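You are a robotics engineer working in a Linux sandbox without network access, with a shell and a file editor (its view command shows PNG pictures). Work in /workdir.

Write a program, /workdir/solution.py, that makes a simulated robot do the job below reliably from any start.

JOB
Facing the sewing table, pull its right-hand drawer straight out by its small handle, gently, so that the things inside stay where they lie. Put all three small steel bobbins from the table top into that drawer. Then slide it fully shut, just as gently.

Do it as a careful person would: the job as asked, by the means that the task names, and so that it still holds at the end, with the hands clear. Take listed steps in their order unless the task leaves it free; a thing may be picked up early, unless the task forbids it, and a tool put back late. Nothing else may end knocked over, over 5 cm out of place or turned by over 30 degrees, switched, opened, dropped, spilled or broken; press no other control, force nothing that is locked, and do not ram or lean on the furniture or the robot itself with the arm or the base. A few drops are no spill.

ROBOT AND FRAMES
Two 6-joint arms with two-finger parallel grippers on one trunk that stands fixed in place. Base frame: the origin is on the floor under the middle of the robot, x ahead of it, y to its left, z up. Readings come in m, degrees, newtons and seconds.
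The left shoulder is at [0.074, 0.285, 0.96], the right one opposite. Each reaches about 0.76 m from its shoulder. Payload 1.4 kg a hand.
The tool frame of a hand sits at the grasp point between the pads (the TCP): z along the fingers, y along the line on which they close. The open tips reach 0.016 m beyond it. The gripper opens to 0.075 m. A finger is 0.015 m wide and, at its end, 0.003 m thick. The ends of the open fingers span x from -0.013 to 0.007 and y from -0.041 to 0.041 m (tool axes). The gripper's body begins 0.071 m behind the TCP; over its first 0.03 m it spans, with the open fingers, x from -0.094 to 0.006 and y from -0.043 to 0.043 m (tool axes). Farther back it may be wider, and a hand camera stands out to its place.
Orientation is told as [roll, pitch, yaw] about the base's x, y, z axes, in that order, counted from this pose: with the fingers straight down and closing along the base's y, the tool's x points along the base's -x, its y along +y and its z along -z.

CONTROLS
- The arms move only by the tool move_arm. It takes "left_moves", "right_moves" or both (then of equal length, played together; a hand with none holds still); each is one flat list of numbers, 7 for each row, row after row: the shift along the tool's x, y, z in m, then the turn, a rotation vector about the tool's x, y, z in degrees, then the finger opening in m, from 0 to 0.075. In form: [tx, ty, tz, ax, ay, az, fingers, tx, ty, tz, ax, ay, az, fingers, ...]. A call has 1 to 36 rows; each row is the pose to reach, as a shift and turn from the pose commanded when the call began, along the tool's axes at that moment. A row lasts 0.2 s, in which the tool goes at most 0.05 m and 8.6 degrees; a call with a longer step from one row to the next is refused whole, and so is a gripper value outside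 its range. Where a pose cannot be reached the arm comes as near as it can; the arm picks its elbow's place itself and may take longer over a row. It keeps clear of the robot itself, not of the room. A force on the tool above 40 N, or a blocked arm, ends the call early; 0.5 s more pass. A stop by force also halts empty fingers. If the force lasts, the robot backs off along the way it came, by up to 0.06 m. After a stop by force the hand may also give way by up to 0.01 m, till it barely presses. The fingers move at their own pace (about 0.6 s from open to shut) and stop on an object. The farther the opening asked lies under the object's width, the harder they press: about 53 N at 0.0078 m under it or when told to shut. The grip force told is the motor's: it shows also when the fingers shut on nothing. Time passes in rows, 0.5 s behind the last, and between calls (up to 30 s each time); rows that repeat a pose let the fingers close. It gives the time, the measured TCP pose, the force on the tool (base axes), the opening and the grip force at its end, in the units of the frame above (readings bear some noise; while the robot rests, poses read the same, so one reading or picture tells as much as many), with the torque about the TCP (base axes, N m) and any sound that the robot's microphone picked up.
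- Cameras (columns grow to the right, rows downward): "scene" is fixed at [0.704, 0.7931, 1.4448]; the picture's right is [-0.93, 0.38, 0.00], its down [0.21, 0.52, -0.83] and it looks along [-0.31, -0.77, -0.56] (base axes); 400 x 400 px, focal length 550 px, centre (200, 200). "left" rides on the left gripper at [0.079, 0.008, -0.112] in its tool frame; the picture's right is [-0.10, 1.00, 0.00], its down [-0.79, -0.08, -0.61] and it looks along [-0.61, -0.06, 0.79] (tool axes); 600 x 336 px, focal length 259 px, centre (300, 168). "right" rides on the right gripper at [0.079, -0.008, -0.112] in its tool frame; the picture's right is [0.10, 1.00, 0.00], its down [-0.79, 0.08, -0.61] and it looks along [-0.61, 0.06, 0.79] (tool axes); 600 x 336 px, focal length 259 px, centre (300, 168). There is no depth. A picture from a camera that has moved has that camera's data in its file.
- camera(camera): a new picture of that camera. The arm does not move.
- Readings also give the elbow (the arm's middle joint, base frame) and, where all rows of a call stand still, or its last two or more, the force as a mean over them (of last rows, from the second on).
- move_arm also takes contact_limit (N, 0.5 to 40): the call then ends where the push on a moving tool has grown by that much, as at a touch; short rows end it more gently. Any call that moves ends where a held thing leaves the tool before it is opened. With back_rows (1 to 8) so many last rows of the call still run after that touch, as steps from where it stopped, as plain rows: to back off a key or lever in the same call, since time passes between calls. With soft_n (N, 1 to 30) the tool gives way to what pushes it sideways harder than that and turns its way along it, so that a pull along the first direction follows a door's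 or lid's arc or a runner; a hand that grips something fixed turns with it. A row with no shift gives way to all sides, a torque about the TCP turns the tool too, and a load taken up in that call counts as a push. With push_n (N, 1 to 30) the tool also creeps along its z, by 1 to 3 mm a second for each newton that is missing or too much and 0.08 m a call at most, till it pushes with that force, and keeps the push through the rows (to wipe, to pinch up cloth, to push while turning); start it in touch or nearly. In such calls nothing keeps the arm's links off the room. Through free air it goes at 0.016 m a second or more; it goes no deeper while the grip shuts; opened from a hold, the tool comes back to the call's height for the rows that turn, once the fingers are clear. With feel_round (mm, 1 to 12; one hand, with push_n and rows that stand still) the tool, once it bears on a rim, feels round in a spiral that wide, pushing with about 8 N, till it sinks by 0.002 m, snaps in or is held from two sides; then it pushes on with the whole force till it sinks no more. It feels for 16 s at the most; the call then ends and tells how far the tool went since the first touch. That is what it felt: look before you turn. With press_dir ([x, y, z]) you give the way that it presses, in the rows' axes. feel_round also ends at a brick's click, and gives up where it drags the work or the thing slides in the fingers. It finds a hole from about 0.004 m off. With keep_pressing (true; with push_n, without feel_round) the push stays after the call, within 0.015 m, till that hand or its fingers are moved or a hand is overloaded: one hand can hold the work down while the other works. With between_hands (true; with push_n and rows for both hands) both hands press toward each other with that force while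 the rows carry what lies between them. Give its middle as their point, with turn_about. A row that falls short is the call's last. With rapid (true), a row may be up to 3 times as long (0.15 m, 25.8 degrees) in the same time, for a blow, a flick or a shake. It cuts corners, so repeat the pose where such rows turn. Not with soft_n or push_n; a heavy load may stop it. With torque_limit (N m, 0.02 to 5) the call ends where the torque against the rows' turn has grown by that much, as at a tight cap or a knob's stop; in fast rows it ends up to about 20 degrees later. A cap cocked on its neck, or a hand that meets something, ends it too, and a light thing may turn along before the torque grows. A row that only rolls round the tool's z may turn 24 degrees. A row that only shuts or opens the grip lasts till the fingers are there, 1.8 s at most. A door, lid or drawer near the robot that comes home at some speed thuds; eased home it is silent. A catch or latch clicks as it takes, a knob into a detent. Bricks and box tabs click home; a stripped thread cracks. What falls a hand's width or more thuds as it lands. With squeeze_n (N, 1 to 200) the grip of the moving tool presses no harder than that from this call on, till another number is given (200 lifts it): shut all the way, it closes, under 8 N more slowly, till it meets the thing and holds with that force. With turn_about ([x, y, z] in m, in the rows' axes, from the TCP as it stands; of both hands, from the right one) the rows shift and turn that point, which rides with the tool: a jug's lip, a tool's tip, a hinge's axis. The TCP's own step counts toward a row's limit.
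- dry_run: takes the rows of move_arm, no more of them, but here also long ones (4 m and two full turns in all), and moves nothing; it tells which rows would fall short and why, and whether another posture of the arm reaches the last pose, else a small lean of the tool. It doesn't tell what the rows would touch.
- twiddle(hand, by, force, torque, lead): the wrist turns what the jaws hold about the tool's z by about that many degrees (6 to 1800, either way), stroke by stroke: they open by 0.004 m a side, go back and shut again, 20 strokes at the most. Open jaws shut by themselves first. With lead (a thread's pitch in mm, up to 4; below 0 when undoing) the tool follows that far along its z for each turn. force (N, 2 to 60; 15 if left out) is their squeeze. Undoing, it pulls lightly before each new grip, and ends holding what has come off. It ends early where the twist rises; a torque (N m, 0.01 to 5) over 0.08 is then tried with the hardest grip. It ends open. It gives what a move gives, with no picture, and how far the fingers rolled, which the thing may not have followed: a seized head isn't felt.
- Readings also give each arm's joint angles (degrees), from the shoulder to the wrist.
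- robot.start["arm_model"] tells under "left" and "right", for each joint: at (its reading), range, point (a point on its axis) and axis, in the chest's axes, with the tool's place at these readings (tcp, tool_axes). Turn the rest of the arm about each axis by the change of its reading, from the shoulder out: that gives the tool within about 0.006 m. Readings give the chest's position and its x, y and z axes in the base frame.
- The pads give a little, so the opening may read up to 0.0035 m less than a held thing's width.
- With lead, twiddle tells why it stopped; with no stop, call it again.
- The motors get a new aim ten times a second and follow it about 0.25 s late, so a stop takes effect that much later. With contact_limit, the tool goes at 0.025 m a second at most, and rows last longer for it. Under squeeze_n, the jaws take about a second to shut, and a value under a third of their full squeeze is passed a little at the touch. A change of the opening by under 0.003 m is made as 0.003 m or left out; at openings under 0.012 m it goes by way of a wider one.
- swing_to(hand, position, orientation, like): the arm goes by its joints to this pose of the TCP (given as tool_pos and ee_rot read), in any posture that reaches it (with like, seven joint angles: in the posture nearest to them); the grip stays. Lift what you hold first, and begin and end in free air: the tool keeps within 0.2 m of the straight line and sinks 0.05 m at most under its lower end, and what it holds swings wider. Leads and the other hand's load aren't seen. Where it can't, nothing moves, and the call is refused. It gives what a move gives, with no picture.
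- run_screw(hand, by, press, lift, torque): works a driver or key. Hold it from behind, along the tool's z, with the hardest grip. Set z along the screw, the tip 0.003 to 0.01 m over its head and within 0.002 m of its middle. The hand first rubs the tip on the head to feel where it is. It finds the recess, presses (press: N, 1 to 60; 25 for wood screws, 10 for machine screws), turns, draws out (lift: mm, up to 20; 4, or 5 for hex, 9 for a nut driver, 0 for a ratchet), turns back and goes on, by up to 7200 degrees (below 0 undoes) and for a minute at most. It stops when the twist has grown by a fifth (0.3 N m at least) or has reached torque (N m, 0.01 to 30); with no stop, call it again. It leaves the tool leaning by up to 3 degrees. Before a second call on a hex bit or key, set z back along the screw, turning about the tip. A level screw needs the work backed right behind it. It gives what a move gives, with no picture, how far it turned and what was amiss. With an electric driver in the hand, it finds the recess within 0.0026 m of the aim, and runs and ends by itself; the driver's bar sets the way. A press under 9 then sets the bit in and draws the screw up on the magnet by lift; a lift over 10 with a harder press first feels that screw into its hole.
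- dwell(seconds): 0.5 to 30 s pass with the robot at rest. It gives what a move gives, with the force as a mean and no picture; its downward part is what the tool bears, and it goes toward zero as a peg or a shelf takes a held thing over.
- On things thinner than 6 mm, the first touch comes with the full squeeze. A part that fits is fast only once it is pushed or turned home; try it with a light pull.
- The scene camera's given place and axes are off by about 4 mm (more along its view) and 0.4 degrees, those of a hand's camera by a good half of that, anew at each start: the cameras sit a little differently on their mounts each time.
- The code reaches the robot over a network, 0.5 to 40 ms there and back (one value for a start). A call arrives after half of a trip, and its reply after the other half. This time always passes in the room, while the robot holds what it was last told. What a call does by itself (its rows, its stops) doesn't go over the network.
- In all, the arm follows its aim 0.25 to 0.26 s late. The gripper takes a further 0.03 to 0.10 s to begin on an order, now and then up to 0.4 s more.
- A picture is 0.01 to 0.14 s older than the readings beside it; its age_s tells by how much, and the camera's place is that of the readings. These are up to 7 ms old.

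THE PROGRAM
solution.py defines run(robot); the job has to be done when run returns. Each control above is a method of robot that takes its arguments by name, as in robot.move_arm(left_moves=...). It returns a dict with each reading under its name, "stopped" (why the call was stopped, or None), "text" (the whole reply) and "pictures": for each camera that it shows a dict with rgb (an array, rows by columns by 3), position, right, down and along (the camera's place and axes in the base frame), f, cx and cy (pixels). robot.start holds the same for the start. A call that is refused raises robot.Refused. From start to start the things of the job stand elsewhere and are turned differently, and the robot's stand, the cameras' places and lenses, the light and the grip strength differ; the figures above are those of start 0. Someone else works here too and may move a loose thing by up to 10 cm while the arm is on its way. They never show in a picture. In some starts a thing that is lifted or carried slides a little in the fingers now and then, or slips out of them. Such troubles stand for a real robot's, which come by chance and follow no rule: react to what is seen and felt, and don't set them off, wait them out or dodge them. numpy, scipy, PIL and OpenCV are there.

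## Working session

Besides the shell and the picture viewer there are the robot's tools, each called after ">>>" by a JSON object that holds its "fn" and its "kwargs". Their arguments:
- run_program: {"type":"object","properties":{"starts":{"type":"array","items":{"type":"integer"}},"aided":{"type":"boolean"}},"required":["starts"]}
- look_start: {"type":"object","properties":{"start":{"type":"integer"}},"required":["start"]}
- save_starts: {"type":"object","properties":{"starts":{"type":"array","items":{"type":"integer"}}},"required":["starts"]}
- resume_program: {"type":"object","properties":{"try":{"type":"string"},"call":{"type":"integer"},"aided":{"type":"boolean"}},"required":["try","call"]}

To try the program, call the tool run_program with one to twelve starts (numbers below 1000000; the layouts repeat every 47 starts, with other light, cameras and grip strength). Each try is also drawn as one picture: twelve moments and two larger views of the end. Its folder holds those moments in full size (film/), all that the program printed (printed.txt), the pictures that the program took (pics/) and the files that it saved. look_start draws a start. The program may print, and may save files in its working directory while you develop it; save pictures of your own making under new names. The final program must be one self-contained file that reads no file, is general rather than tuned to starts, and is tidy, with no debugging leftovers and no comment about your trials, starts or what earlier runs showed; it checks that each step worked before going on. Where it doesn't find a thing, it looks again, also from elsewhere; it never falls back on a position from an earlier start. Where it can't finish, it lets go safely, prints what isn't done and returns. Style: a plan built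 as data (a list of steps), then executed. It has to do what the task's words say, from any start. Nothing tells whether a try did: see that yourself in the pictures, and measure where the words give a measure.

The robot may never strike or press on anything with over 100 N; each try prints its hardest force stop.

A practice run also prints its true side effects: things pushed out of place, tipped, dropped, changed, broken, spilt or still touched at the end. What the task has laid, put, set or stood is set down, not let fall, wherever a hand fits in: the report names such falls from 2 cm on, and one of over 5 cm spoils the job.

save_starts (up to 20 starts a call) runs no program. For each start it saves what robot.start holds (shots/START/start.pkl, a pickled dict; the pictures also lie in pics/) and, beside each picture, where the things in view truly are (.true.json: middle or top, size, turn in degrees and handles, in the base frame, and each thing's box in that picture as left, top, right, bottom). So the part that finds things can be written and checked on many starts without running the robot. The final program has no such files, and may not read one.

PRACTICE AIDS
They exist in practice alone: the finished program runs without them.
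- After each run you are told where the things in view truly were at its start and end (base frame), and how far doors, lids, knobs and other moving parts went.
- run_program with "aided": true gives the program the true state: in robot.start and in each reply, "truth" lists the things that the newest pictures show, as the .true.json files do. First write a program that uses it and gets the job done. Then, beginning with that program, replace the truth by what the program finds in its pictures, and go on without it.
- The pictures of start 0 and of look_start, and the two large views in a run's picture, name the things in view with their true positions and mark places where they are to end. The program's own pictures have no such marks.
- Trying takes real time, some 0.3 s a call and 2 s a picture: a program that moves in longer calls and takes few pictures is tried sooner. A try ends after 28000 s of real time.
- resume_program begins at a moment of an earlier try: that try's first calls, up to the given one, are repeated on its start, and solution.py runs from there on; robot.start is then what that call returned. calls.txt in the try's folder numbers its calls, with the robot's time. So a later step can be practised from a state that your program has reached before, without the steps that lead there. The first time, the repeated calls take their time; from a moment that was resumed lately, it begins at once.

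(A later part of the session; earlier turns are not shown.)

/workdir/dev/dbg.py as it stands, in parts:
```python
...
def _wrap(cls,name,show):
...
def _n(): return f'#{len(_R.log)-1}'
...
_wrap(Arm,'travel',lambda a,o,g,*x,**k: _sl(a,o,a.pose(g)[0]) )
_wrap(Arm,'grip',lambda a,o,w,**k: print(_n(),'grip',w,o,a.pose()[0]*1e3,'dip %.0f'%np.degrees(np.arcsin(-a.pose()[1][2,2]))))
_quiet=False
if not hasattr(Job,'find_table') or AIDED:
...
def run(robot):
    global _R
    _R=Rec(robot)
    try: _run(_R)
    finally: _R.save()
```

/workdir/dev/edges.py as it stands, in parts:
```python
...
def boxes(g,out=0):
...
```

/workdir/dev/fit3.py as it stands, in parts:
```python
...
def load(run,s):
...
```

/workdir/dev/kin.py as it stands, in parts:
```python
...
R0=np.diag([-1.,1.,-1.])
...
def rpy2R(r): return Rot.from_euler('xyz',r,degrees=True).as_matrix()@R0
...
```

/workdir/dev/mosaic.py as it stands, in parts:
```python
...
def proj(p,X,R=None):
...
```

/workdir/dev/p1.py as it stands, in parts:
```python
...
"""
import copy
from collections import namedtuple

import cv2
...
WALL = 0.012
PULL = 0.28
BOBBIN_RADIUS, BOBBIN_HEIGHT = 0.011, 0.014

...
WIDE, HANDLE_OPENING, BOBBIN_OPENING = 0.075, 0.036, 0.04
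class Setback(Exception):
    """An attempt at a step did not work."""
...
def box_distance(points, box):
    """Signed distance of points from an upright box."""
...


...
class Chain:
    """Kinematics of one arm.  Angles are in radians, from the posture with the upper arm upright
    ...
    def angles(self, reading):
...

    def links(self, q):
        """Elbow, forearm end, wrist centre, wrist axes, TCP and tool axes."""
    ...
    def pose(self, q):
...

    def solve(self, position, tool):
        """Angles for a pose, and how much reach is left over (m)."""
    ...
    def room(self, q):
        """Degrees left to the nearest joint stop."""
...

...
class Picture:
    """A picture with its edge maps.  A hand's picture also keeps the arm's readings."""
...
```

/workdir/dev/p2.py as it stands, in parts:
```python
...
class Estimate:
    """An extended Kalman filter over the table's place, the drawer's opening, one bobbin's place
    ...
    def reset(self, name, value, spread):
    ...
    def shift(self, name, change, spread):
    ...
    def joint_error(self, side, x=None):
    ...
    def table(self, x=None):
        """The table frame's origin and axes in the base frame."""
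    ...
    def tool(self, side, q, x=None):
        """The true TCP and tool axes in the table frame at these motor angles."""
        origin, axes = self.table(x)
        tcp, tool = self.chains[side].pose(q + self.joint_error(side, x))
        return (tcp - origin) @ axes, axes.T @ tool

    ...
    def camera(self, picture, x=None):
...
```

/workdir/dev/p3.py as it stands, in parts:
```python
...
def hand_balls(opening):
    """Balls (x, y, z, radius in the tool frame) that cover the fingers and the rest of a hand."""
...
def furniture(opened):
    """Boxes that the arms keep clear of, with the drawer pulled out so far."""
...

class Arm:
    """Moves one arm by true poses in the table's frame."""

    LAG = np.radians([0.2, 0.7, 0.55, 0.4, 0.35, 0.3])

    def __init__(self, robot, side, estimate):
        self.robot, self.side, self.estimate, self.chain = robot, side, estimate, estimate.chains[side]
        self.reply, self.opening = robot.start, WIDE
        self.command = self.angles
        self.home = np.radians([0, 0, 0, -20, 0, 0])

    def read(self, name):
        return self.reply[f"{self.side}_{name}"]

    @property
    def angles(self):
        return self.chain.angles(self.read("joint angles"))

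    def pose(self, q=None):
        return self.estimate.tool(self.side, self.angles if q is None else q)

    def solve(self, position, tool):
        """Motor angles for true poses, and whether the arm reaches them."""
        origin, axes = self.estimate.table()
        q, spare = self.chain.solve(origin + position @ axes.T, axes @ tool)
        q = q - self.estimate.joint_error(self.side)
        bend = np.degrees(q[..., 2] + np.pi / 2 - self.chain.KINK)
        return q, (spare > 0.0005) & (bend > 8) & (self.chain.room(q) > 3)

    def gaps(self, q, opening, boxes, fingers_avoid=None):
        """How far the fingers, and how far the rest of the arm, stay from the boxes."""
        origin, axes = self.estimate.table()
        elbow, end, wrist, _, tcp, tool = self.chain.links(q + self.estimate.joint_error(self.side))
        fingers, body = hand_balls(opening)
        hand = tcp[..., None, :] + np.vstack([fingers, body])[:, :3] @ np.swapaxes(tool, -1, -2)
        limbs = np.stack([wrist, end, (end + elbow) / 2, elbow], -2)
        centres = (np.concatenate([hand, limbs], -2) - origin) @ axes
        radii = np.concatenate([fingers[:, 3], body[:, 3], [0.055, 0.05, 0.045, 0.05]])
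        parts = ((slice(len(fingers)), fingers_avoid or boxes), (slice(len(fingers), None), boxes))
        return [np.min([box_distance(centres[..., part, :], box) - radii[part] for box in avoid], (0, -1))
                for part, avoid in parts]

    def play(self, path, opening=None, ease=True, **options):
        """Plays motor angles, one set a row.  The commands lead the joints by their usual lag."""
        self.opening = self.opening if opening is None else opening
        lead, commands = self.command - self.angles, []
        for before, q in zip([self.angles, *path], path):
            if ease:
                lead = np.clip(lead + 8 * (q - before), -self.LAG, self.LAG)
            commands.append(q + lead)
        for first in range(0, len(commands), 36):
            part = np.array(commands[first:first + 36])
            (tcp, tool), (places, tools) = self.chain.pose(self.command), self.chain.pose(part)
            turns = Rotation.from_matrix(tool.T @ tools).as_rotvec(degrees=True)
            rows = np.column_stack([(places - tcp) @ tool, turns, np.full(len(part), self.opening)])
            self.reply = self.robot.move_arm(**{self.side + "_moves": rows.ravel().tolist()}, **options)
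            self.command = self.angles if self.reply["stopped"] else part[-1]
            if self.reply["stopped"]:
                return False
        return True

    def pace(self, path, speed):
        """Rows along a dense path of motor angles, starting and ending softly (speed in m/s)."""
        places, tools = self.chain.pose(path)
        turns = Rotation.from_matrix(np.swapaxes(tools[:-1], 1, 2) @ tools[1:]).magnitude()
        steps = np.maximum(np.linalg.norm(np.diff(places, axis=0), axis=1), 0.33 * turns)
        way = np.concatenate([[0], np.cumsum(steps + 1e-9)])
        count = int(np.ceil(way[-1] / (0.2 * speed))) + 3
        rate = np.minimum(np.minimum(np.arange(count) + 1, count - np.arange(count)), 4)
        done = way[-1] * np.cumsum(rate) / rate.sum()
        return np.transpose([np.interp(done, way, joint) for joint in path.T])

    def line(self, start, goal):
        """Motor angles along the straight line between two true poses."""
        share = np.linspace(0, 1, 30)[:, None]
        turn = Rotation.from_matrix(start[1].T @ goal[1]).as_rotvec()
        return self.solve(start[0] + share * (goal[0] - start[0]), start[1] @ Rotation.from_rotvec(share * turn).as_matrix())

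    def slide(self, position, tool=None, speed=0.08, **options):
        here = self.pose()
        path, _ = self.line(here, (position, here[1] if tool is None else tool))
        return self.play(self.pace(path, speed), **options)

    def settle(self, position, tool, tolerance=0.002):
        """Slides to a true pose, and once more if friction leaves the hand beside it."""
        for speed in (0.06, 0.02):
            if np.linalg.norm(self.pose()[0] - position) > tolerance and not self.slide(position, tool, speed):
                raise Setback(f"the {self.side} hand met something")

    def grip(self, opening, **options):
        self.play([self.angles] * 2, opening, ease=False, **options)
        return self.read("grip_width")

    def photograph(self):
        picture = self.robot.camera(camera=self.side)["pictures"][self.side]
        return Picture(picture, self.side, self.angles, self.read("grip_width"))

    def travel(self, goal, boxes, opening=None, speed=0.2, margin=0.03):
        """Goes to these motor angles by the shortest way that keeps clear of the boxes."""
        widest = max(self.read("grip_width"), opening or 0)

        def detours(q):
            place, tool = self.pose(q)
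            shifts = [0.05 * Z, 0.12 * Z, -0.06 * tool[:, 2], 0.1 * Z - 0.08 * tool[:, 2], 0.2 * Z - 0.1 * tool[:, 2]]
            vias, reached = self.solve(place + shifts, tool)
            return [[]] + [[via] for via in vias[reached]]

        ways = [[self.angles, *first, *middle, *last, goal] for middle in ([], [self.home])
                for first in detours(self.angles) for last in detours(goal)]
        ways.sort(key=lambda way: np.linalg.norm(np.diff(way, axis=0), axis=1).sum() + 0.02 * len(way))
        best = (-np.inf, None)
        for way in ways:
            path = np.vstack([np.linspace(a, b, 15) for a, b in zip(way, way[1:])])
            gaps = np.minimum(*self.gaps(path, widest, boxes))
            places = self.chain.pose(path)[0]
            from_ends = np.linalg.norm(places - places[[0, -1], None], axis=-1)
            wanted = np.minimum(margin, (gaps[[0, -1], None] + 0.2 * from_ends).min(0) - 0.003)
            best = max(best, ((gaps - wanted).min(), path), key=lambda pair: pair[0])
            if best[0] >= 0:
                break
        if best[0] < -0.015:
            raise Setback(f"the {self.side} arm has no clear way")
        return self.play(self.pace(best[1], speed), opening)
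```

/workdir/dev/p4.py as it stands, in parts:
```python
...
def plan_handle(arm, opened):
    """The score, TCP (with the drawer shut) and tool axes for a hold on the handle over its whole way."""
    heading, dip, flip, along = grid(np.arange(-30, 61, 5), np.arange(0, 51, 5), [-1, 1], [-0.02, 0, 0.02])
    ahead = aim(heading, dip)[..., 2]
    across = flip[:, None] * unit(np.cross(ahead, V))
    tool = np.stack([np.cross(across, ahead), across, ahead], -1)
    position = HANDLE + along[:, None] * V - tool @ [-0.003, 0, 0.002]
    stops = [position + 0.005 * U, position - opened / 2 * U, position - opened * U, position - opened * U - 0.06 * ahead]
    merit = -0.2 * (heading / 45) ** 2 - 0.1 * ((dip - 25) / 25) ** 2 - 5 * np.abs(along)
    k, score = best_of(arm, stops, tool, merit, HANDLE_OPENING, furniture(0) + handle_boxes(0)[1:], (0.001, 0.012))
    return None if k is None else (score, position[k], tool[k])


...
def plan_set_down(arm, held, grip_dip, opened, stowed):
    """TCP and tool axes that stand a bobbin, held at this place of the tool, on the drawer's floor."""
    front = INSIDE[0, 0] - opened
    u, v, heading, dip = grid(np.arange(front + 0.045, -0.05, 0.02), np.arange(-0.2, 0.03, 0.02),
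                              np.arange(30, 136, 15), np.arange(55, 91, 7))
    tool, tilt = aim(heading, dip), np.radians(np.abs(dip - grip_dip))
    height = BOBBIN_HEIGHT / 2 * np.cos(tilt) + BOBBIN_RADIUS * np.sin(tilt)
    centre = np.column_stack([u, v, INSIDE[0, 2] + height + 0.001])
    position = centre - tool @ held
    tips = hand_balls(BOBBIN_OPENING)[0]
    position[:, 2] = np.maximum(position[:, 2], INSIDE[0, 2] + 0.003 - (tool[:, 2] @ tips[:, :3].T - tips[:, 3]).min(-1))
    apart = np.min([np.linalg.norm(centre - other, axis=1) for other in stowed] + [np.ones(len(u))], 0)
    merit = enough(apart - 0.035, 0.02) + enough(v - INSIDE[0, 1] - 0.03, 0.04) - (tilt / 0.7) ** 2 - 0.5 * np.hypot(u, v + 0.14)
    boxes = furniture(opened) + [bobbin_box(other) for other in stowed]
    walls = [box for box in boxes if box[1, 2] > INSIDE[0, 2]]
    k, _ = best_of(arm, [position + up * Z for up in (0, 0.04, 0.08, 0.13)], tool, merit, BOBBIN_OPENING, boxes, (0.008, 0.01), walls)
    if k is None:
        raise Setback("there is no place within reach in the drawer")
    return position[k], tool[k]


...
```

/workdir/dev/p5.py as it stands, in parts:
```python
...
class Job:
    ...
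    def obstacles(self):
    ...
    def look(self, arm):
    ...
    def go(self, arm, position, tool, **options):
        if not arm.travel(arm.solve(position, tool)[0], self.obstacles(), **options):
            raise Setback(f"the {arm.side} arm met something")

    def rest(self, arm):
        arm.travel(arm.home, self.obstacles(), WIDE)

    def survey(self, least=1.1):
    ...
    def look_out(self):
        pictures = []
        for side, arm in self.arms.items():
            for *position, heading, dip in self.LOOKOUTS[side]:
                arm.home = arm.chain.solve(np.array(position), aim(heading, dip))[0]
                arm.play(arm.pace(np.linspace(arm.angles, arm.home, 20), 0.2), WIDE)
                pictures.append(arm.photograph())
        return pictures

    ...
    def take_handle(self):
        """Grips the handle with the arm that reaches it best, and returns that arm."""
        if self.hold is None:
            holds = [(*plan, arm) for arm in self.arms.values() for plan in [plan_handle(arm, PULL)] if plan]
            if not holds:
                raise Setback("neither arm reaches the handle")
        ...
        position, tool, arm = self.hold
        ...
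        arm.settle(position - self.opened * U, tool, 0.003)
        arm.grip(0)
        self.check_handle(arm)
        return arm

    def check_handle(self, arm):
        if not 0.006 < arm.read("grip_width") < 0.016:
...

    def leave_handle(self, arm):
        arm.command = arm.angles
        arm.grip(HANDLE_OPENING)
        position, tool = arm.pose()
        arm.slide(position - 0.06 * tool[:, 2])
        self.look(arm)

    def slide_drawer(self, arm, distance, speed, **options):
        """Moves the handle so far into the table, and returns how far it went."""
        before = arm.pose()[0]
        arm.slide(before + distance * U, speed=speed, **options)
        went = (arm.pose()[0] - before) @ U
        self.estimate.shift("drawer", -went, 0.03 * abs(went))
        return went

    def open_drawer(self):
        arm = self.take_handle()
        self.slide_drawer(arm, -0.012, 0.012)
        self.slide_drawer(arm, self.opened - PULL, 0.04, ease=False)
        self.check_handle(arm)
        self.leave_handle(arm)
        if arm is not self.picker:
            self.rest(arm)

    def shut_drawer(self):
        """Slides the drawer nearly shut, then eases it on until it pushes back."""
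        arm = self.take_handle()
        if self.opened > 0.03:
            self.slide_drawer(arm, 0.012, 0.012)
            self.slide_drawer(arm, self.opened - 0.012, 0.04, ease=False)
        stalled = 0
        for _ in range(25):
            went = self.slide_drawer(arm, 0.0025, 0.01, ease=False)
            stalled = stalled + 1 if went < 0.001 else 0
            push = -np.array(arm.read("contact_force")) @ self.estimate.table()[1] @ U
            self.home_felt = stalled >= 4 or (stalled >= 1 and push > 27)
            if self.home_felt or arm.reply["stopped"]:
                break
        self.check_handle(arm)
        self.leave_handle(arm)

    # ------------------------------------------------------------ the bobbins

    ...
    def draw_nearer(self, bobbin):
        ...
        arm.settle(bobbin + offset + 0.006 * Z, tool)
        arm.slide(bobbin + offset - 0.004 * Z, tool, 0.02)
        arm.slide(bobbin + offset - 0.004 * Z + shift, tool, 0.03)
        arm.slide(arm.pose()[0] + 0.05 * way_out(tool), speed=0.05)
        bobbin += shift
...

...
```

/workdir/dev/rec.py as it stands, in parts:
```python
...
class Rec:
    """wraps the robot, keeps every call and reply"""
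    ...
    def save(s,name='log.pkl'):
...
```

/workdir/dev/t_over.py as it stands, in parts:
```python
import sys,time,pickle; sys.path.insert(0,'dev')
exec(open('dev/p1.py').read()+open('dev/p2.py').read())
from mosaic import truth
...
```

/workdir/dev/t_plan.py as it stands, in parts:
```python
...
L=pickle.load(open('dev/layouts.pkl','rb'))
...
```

View /workdir/dev/a.jpg

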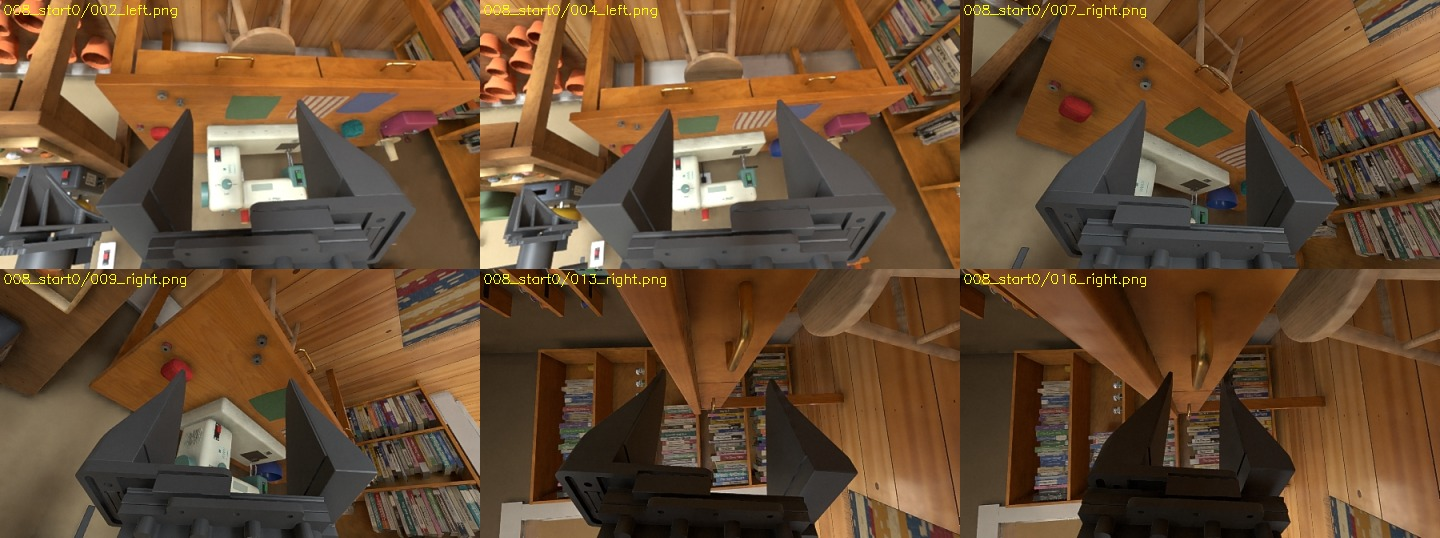

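View /workdir/runs/008_start0/film.png

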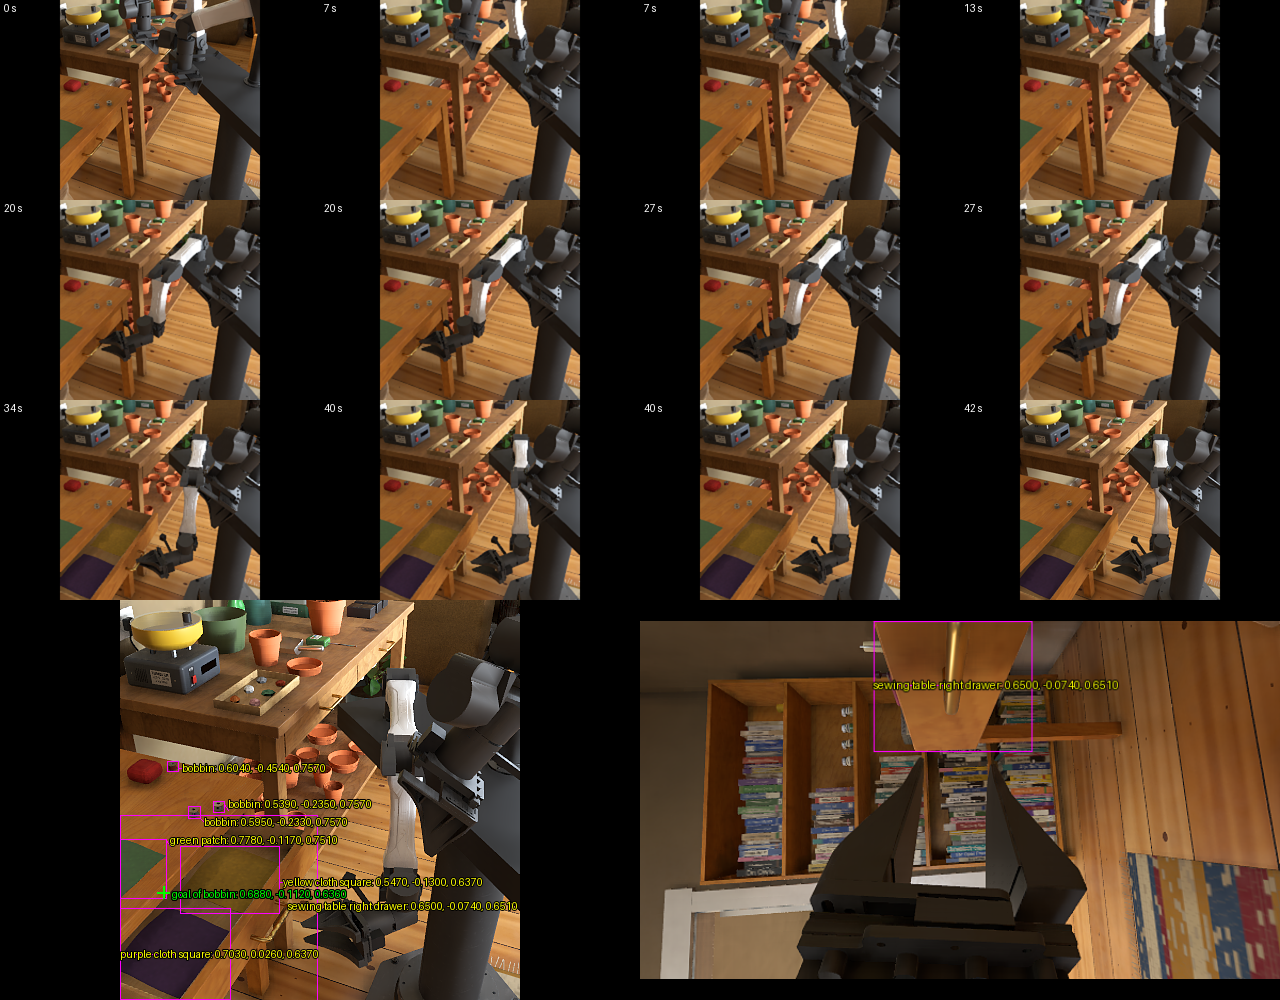

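```bash
cd /workdir && python3 - <<'E'
import json,cv2,numpy as np,pickle,sys
sys.path.insert(0,'dev')
from mosaic import proj
ims=[]
def draw(p,rgb):
    im=cv2.resize(rgb[:,:,::-1].copy(),None,fx=1.7,fy=1.7,interpolation=cv2.INTER_CUBIC); im=np.clip((im/255.)**0.7*255,0,255).astype(np.uint8)
    def line(a,b,c):
        q=proj(p,np.linspace(a,b,40))*1.7
        for x in q: cv2.circle(im,tuple(map(int,x)),1,c,-1)
    for z in (0.893,):
        line([.16,-.4,z],[.16,.4,z],(0,255,0)); line([.16,-.4,z],[-.16,-.4,z],(0,255,0)); line([-.16,-.4,z],[-.16,.4,z],(0,255,0))
    for x,y in((.08,0),(0,.08),(0,-.08),(-.08,0)): line([x,y,0.05],[x,y,.87],(0,255,255))
    ims.append(im)
log=pickle.load(open('runs/007_start0/log.pkl','rb'))
p=log[-1][2]['pictures']['scene']; draw(p,p['rgb'])
for s in (7,20):
    p=pickle.load(open(f'shots/{s}/start.pkl','rb'))['pictures']['scene']; draw(p,p['rgb'])
cv2.imwrite('dev/a.jpg',np.hstack(ims))
E
```

```text
(no output)
```

View /workdir/dev/a.jpg

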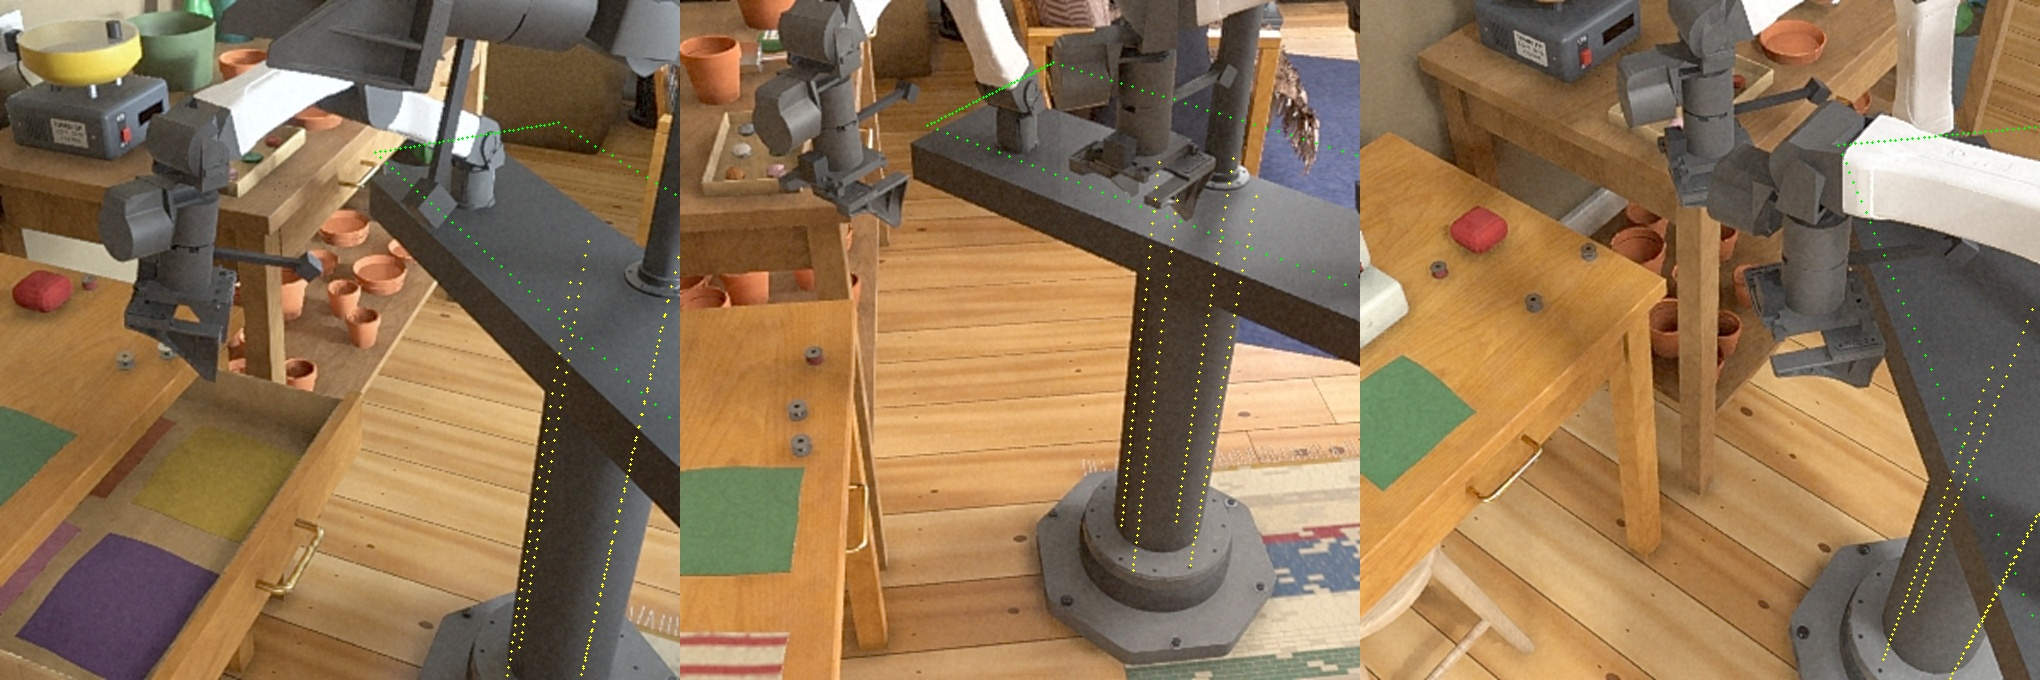

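```bash
cd /workdir && cat > dev/t_k.py <<'E'
import sys,pickle; sys.path.insert(0,'dev')
exec(open('dev/p1.py').read())
from kin import rpy2R
np.set_printoptions(precision=2,suppress=True,linewidth=170)
for run,side,last in (('007_start0','left',999),('007_start0','right',999),('008_start0','right',17)):
    log=pickle.load(open(f'runs/{run}/log.pkl','rb')); st=log[0][2]; ch=Chain(st,side)
    p,R=np.array(st[side+'_tool_pos']),rpy2R(st[side+'_ee_rot']); D=[];T=[]
    for n,k,o in log[1:last+1]:
        if n!='move_arm' or side+'_moves' not in k: continue
        m=np.array(k[side+'_moves'][-7:]); p=p+R@m[:3]; R=R@Rotation.from_rotvec(m[3:6],degrees=True).as_matrix()
        qc=ch.solve(p,R)[0]; q=ch.angles(o[side+'_joint angles']); p0,R0=ch.pose(q); P,Rs=ch.pose(q+1e-5*np.eye(6))
        J=np.hstack([(P-p0),Rotation.from_matrix(Rs@R0.T).as_rotvec()])/1e-5
        D.append(np.degrees(qc-q)); T.append(-J@np.r_[o[side+'_contact_force'],o[side+'_ft_torque']])
    D=np.array(D);T=np.array(T)
    print(run,side,len(D))
    for j in range(6):
        a=np.polyfit(np.radians(D[:,j]),T[:,j],1); print('  ',j,a,'res',np.std(T[:,j]-np.polyval(a,np.radians(D[:,j]))).round(2),'range',D[:,j].min().round(1),D[:,j].max().round(1))
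E
python3 dev/t_k.py
```

```text
007_start0 left 29
   0 [66.64 -0.15] res 0.45 range -0.4 1.7
   1 [-93.26   0.61] res 1.05 range -1.1 0.6
   2 [103.7    0.25] res 0.53 range -0.7 2.2
   3 [37.02 -0.01] res 0.39 range -1.0 2.9
   4 [10.99  0.03] res 0.3 range -2.7 0.3
   5 [16.58  0.01] res 0.09 range -2.1 0.4
007_start0 right 5
   0 [124.98  -0.2 ] res 0.09 range -0.3 0.3
   1 [-100.45   -1.02] res 0.41 range -0.9 0.5
   2 [-69.27  -0.24] res 1.8 range -0.3 1.5
   3 [35.5  -0.63] res 1.72 range -1.1 0.3
   4 [ 4.03 -0.03] res 0.19 range -0.4 0.3
   5 [31.91 -0.15] res 0.08 range -0.2 0.3
008_start0 right 8
   0 [57.59  0.38] res 0.25 range -0.6 1.2
   1 [64.56  0.14] res 0.44 range -0.8 0.9
   2 [1.48 0.43] res 0.41 range -0.9 1.1
   3 [30.7   0.38] res 0.36 range -1.1 0.8
   4 [25.64  0.24] res 0.2 range -1.5 0.5
   5 [-1.05 -0.01] res 0.1 range -0.6 0.4
```

```bash
cd /workdir && python3 - <<'E'
s=open('dev/p3.py').read()
a=s.index('class Arm:')
s=s[:a]+'''class Arm:
    """Moves one arm by true poses in the table's frame."""

    LAG = np.radians([0.2, 0.7, 0.55, 0.4, 0.35, 0.3])
    STIFFNESS = np.array([80, 80, 80, 40, 10, 15])

    def __init__(self, robot, side, estimate):
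        self.robot, self.side, self.estimate, self.chain = robot, side, estimate, estimate.chains[side]
        self.reply, self.opening = robot.start, WIDE
        self.command = self.home = self.angles

    def read(self, name):
        return self.reply[f"{self.side}_{name}"]

    @property
    def angles(self):
        return self.chain.angles(self.read("joint angles"))

    def pose(self, q=None):
        return self.estimate.tool(self.side, self.angles if q is None else q)

    def solve(self, position, tool):
        """Motor angles for true poses, and whether the arm reaches them."""
        origin, axes = self.estimate.table()
        q, spare = self.chain.solve(origin + position @ axes.T, axes @ tool)
        q = q - self.estimate.joint_error(self.side)
        bend = np.degrees(q[..., 2] + np.pi / 2 - self.chain.KINK)
        return q, (spare > 0.0005) & (bend > 8) & (self.chain.room(q) > 3)

    def gaps(self, q, opening, boxes, fingers_avoid=None):
        """How far the fingers, and how far the rest of the arm, stay from the boxes and the trunk."""
        origin, axes = self.estimate.table()
        elbow, end, wrist, _, tcp, tool = self.chain.links(q + self.estimate.joint_error(self.side))
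        fingers, hand = hand_balls(opening)
        tips, rest = (tcp[..., None, :] + balls[:, :3] @ np.swapaxes(tool, -1, -2) for balls in (fingers, hand))
        rest = np.concatenate([rest, np.stack([wrist, end, (end + elbow) / 2, elbow], -2)], -2)
        radii = np.append(hand[:, 3], [0.055, 0.05, 0.045, 0.05])

        def gap(centres, radii, boxes):
            return np.min([box_distance(centres, box) - radii for box in boxes], (0, -1))

        return (gap((tips - origin) @ axes, fingers[:, 3], fingers_avoid or boxes),
                np.minimum(gap((rest - origin) @ axes, radii, boxes), gap(rest, radii, TRUNK)))

    def play(self, commands, opening=None):
        """Sends motor angles, one set a row."""
        self.opening = self.opening if opening is None else opening
        for first in range(0, len(commands), 36):
            part = np.array(commands[first:first + 36])
            (tcp, tool), (places, tools) = self.chain.pose(self.command), self.chain.pose(part)
            turns = Rotation.from_matrix(tool.T @ tools).as_rotvec(degrees=True)
            rows = np.column_stack([(places - tcp) @ tool, turns, np.full(len(part), self.opening)])
            self.reply = self.robot.move_arm(**{self.side + "_moves": rows.ravel().tolist()})
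            short = re.search(r"as far as the arm can: row (\\d+)", self.reply["text"])
            if self.reply["stopped"]:
                self.command = self.angles
                raise Setback(f"the {self.side} arm was stopped ({self.reply['stopped']})")
            if short:
                self.command = [self.command, *part][int(short[1]) - 1]
                raise Setback(f"the {self.side} arm does not reach a pose")
            self.command = part[-1]

    def leads(self, path):
        """What the commands along a path must lead by to make up for the joints' friction."""
        lead, leads = self.command - self.angles, []
        for step in np.diff([self.angles, *path], axis=0):
            lead = np.clip(lead + 8 * step, -self.LAG, self.LAG)
            leads.append(lead)
        return np.array(leads)

    def pace(self, path, speed):
        """Rows along a dense path of motor angles, starting and ending softly (speed in m/s)."""
        places, tools = self.chain.pose(path)
        turns = Rotation.from_matrix(np.swapaxes(tools[:-1], 1, 2) @ tools[1:]).magnitude()
        steps = np.maximum(np.linalg.norm(np.diff(places, axis=0), axis=1), 0.33 * turns)
        way = np.concatenate([[0], np.cumsum(steps + 1e-9)])
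        count = int(np.ceil(way[-1] / (0.2 * speed))) + 3
        rate = np.minimum(np.minimum(np.arange(count) + 1, count - np.arange(count)), 4)
        done = way[-1] * np.cumsum(rate) / rate.sum()
        return np.transpose([np.interp(done, way, joint) for joint in path.T])

    def follow(self, path, speed, opening=None):
        """Follows a path through free air, where the command cannot be far from the joints."""
        self.command = self.angles + np.clip(self.command - self.angles, -2.5 * self.LAG, 2.5 * self.LAG)
        rows = self.pace(path, speed)
        self.play(rows + self.leads(rows), opening)

    def line(self, position, tool=None):
        """Motor angles along the straight line to a true pose."""
        start, axes = self.pose()
        share = np.linspace(0, 1, 30)[:, None]
        turn = Rotation.from_matrix(axes.T @ (axes if tool is None else tool)).as_rotvec()
        return self.solve(start + share * (position - start), axes @ Rotation.from_rotvec(share * turn).as_matrix())[0]

    def slide(self, position, tool=None, speed=0.08, opening=None):
        self.follow(self.line(position, tool), speed, opening)

    def settle(self, position, tool, tolerance=0.002):
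        """Slides to a true pose, and once more if friction leaves the hand beside it."""
        for speed in (0.05, 0.02):
            if np.linalg.norm(self.pose()[0] - position) > tolerance:
                self.slide(position, tool, speed)

    def travel(self, goal, boxes, opening=None, speed=0.18, margin=0.03):
        """Goes to these motor angles by the shortest way that keeps clear of the boxes."""
        widest = max(self.read("grip_width"), opening or 0)

        def detours(q):
            place, tool = self.pose(q)
            shifts = [0.05 * Z, 0.12 * Z, -0.06 * tool[:, 2], 0.1 * Z - 0.08 * tool[:, 2], 0.2 * Z - 0.1 * tool[:, 2]]
            vias, reached = self.solve(place + shifts, tool)
            return [[]] + [[via] for via in vias[reached]]

        ways = [[self.angles, *first, *middle, *last, goal] for middle in ([], [self.home])
                for first in detours(self.angles) for last in detours(goal)]
        ways.sort(key=lambda way: np.linalg.norm(np.diff(way, axis=0), axis=1).sum() + 0.02 * len(way))
        best, top = None, -0.015
        for way in ways:
            path = np.vstack([np.linspace(a, b, 20) for a, b in zip(way, way[1:])])
            gaps = np.minimum(*self.gaps(path, widest, boxes))
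            places = self.chain.pose(path)[0]
            from_ends = np.linalg.norm(places - places[[0, -1], None], axis=-1)
            wanted = np.minimum(margin, (gaps[[0, -1], None] + 0.2 * from_ends).min(0) - 0.002)
            if (gaps - wanted).min() > top:
                best, top = path, (gaps - wanted).min()
            if top >= 0:
                break
        if best is None:
            raise Setback(f"the {self.side} arm has no clear way")
        self.follow(best, speed, opening)

    def give(self, q, direction):
        """How far the joints give to one newton along a direction of the table's frame, and how far the TCP does."""
        q = np.asarray(q)[..., None, :]
        levers = (self.pose(q + 1e-5 * np.eye(6))[0] - self.pose(q)[0]) @ direction / 1e-5
        return levers / self.STIFFNESS, (levers ** 2 / self.STIFFNESS).sum(-1)

    def bear(self, shift, direction, force, speed):
        """Moves the hand by a shift while it bears along a direction with this force."""
        rows = self.pace(self.line(self.pose()[0] + shift), speed)
        commands = rows + force * self.give(rows, direction)[0]
        commands += np.clip(np.cumsum(np.diff(rows, axis=0, prepend=[self.angles]), 0) * 8, -self.LAG, self.LAG)
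        fade = np.clip(1 - np.arange(1, len(rows) + 1) / 4, 0, 1)[:, None]
        self.play(commands + fade * (self.command - commands[0]))

    def relax(self):
        """Takes the load off the hand."""
        self.play(self.pace(np.linspace(self.command, self.angles, 10), 0.06))

    def grip(self, opening):
        self.play([self.command] * 2, opening)

    def photograph(self):
        picture = self.robot.camera(camera=self.side)["pictures"][self.side]
        return Picture(picture, self.side, self.angles, self.read("grip_width"))
'''
open('dev/p3.py','w').write(s)
s=open('dev/p1.py').read()
s=s.replace("PULL = 0.28\n","PULL = 0.25\nTRUNK = np.array([[[-0.15, -0.4, 0.8], [0.16, 0.4, 0.86]], [[-0.085, -0.085, 0], [0.085, 0.085, 0.8]]])\n").replace("import copy\n","import copy\nimport re\n")
open('dev/p1.py','w').write(s)
s=open('dev/p2.py').read()
s=s.replace("return (tcp - origin) @ axes, axes.T @ tool","return (tcp - origin) @ axes, axes.T @ tool")
open('dev/p2.py','w').write(s)
s=open('dev/p4.py').read()
s=s.replace('''    stops = [position + 0.005 * U, position - opened / 2 * U, position - opened * U, position - opened * U - 0.06 * ahead]
''','''    stops = [position + 0.005 * U, position - opened / 2 * U, position - (opened + 0.05) * U, position - opened * U - 0.06 * ahead]
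''').replace('''    return None if k is None else (score, position[k], tool[k])''','''    if k is None:
        return None
    softness = arm.give(arm.solve(position[k] - opened / 2 * U, tool[k])[0], U)[1]
    return score - 100 * softness, position[k], tool[k]''')
open('dev/p4.py','w').write(s)
s=open('dev/p5.py').read()
s=s.replace('''        if not arm.travel(arm.solve(position, tool)[0], self.obstacles(), **options):
            raise Setback(f"the {arm.side} arm met something")
''','''        arm.travel(arm.solve(position, tool)[0], self.obstacles(), **options)
''').replace('''        arm.travel(arm.home, self.obstacles(), WIDE)
''','''        if np.abs(arm.angles - arm.home).max() > 0.1:
            arm.travel(arm.home, self.obstacles(), WIDE)
''').replace("arm.play(arm.pace(np.linspace(arm.angles, arm.home, 20), 0.2), WIDE)","arm.follow(np.linspace(arm.angles, arm.home, 20), 0.18, WIDE)")
a=s.index('    def leave_handle'); b=s.index('    # ------------------------------------------------------------ the bobbins')
s=s[:a]+'''    def leave_handle(self, arm):
        arm.relax()
        arm.grip(HANDLE_OPENING)
        position, tool = arm.pose()
        arm.slide(position - 0.06 * tool[:, 2])
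        self.look(arm)

    def nudge_drawer(self, arm, distance, force, speed):
        """Leads the handle so far into the table with this force, and returns how far it went."""
        before = arm.pose()[0]
        try:
            arm.bear(distance * U, U, force, speed)
        finally:
            went = (arm.pose()[0] - before) @ U
            self.estimate.shift("drawer", -went, 0.03 * abs(went))
        self.check_handle(arm)
        return went

    def slide_drawer(self, arm, goal):
        """Slides the drawer slowly to this opening.  The soft arm trails its command, so the force
        is raised by what each stretch falls short.  Returns the force that it took."""
        way, force, stretch = np.sign(self.opened - goal), 0, 0.01
        for _ in range(25):
            left = way * (self.opened - goal)
            if left < 0.004:
                return force
            step = min(stretch, left)
            went = way * self.nudge_drawer(arm, way * step, way * force, np.clip(step, 0.012, 0.04))
            force = np.clip(force + np.clip((step - went) / arm.give(arm.angles, U)[1], -4, 4), 0, STRONGEST)
            stretch = 2.5 * stretch if went > 0.5 * step else 0.01
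        raise Setback("the drawer does not slide")

    def open_drawer(self):
        arm = self.take_handle()
        self.slide_drawer(arm, PULL)
        self.leave_handle(arm)

    def shut_drawer(self):
        """Slides the drawer nearly shut, then eases it on until more force moves it no farther."""
        arm = self.take_handle()
        force, extra = self.slide_drawer(arm, min(0.01, self.opened)), 0
        for _ in range(30):
            went = self.nudge_drawer(arm, 0.002, min(force + extra, STRONGEST), 0.01)
            extra = extra + 2 if went < 0.0008 else extra
            self.home_felt = went < 0.0008 and extra > (6 if self.opened < 0.006 else 16)
            if self.home_felt:
                break
        self.leave_handle(arm)

'''+s[b:]
s=s.replace('''        arm.grip(0)
        self.check_handle(arm)
        return arm
''','''        arm.grip(0)
        self.check_handle(arm)
        arm.relax()
        return arm
''').replace('''        arm.slide(bobbin + offset - 0.004 * Z, tool, 0.02)
        arm.slide(bobbin + offset - 0.004 * Z + shift, tool, 0.03)
''','''        arm.bear(-0.006 * Z, -Z, 2, 0.015)
        arm.bear(shift, -Z, 2, 0.03)
        arm.relax()
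''').replace('''        origin, axes = self.estimate.table()
        for _ in range(8):''','''        origin, axes = self.estimate.table()
        self.rest(self.arms["left"])
        for _ in range(8):''')
open('dev/p5.py','w').write(s)
s=open('dev/p1.py').read().replace("PULL = 0.25\n","PULL = 0.25\nSTRONGEST = 30\n"); open('dev/p1.py','w').write(s)
s=open('dev/dbg.py').read()
s=s.replace("print(_n(),'grip',w,o,","print(_n(),'grip',w,a.read('grip_width'),")
s=s.replace("_quiet=False","""_wrap(Arm,'bear',lambda a,o,sh,d,f,sp: print(_n(),'bear',sh*1e3,'f %.1f'%f,'at',a.pose()[0]*1e3,'F',np.array(a.read('contact_force'))@a.estimate.table()[1],'give %.2f'%(a.give(a.angles,d)[1]*1e3),*[l for l in a.reply['text'].split('\\n') if not l.startswith(('left','right','chest','time'))]))
_quiet=False""")
s=s.replace("    finally: _R.save()","""    finally:
        _R.save(); sys.stdout.close(); sys.stdout=_out; print(*[l for l in open('trace.txt') if not l.startswith(('#','true'))],sep='',end='')""").replace("    _R=Rec(robot)\n","    _R=Rec(robot); _out=sys.stdout; sys.stdout=open('trace.txt','w')\n")
open('dev/dbg.py','w').write(s)
s=open('dev/t_plan.py').read().replace('OP=0.28','OP=PULL'); open('dev/t_plan.py','w').write(s)
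E
cat > dev/t_handle.py <<'E'
import sys,time,pickle; sys.path.insert(0,'dev')
exec(''.join(open(f'/workdir/dev/p{k}.py').read() for k in (1,2,3,4)))
np.set_printoptions(precision=0,suppress=True,linewidth=150)
class R: pass
r=R(); d=r.start=pickle.load(open(f'shots/0/start.pkl','rb')); L=pickle.load(open('dev/layouts.pkl','rb'))
for s in (0,1,2,4,11,14,15,41):
    H,B=L[s]; ch={k:Chain(d,k) for k in ('left','right')}; e=Estimate(d,ch); e.reset('table',[H[0],H[1],-np.pi/4],[.01,.01,.01])
    for k in ch:
        a=Arm(r,k,e); P=plan_handle(a,PULL)
        if P:
            sc,p,t=P; q=a.solve(np.array([p,p-PULL*U]),t)[0]
            print(s,k,'%.2f'%sc,'h%.0f d%.0f'%(np.degrees(np.arctan2(t[1,2],t[0,2])),np.degrees(np.arcsin(-t[2,2]))),'cam side %.1f'%t[1,0],np.degrees(q).ravel(),np.array(a.gaps(q[0],0.036,furniture(0)))*1e3,np.array(a.gaps(q[1],0.036,furniture(PULL)))*1e3,'give',(a.give(q,U)[1]*1e3).round(1).tolist())
E
python3 dev/t_handle.py
```

```text
0 left 2.98 h10 d35 cam side -1.0 [ -27.   91.  -44. -102.   -6.   80.  -14.   66.   37. -156.  -17.   72.] [11. 44.] [11. 74.] give [2.6, 2.9]
0 right 2.47 h40 d30 cam side -0.8 [  32.   82.  -20. -116.  -32.   46.   60.   83.  -28.  -90.  -52.   20.] [ 9. 31.] [ 9. 55.] give [5.0, 5.3]
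1 left 3.16 h10 d20 cam side -1.0 [ -12.   99.  -46. -122.  -22.   78.   10.   78.   22. -163.  -42.   68.] [14. 65.] [14. 88.] give [2.4, 1.9]
2 left 3.40 h-5 d20 cam side -1.0 [ -16.   96.  -37. -125.  -32.   79.    5.   77.   28. -162.  -51.   65.] [15. 59.] [15. 83.] give [2.3, 1.7]
4 left 2.66 h0 d30 cam side 1.0 [ -28.   93.  -42. -110.  -15.  -99.  -14.   71.   36. -163.  -26. -107.] [13. 52.] [13. 80.] give [3.0, 3.3]
4 right 2.04 h50 d20 cam side -0.7 [  32.   92.  -32. -127.  -25.   58.   60.   92.  -35. -114.  -50.   42.] [11. 27.] [11. 33.] give [5.9, 6.0]
11 right 2.49 h50 d15 cam side -0.7 [  27.   99.  -42. -131.  -22.   67.   55.   94.  -31. -130.  -48.   56.] [12. 29.] [12. 31.] give [5.8, 5.8]
14 left 3.06 h0 d35 cam side -1.0 [ -30.   91.  -41. -103.  -12.   81.  -18.   67.   38. -157.  -22.   74.] [12. 45.] [12. 75.] give [2.6, 2.9]
14 right 2.68 h35 d30 cam side -0.9 [  32.   79.  -13. -118.  -36.   46.   62.   81.  -24.  -85.  -55.   14.] [10. 36.] [10. 51.] give [4.5, 4.8]
15 right 2.93 h30 d20 cam side -0.9 [  29.   88.  -22. -129.  -41.   61.   58.   85.  -23. -101.  -64.   31.] [12. 54.] [12. 53.] give [4.0, 4.1]
41 right 2.70 h40 d20 cam side -0.8 [  29.   93.  -35. -125.  -31.   61.   56.   89.  -30. -113.  -55.   42.] [11. 40.] [11. 55.] give [5.1, 5.1]
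```

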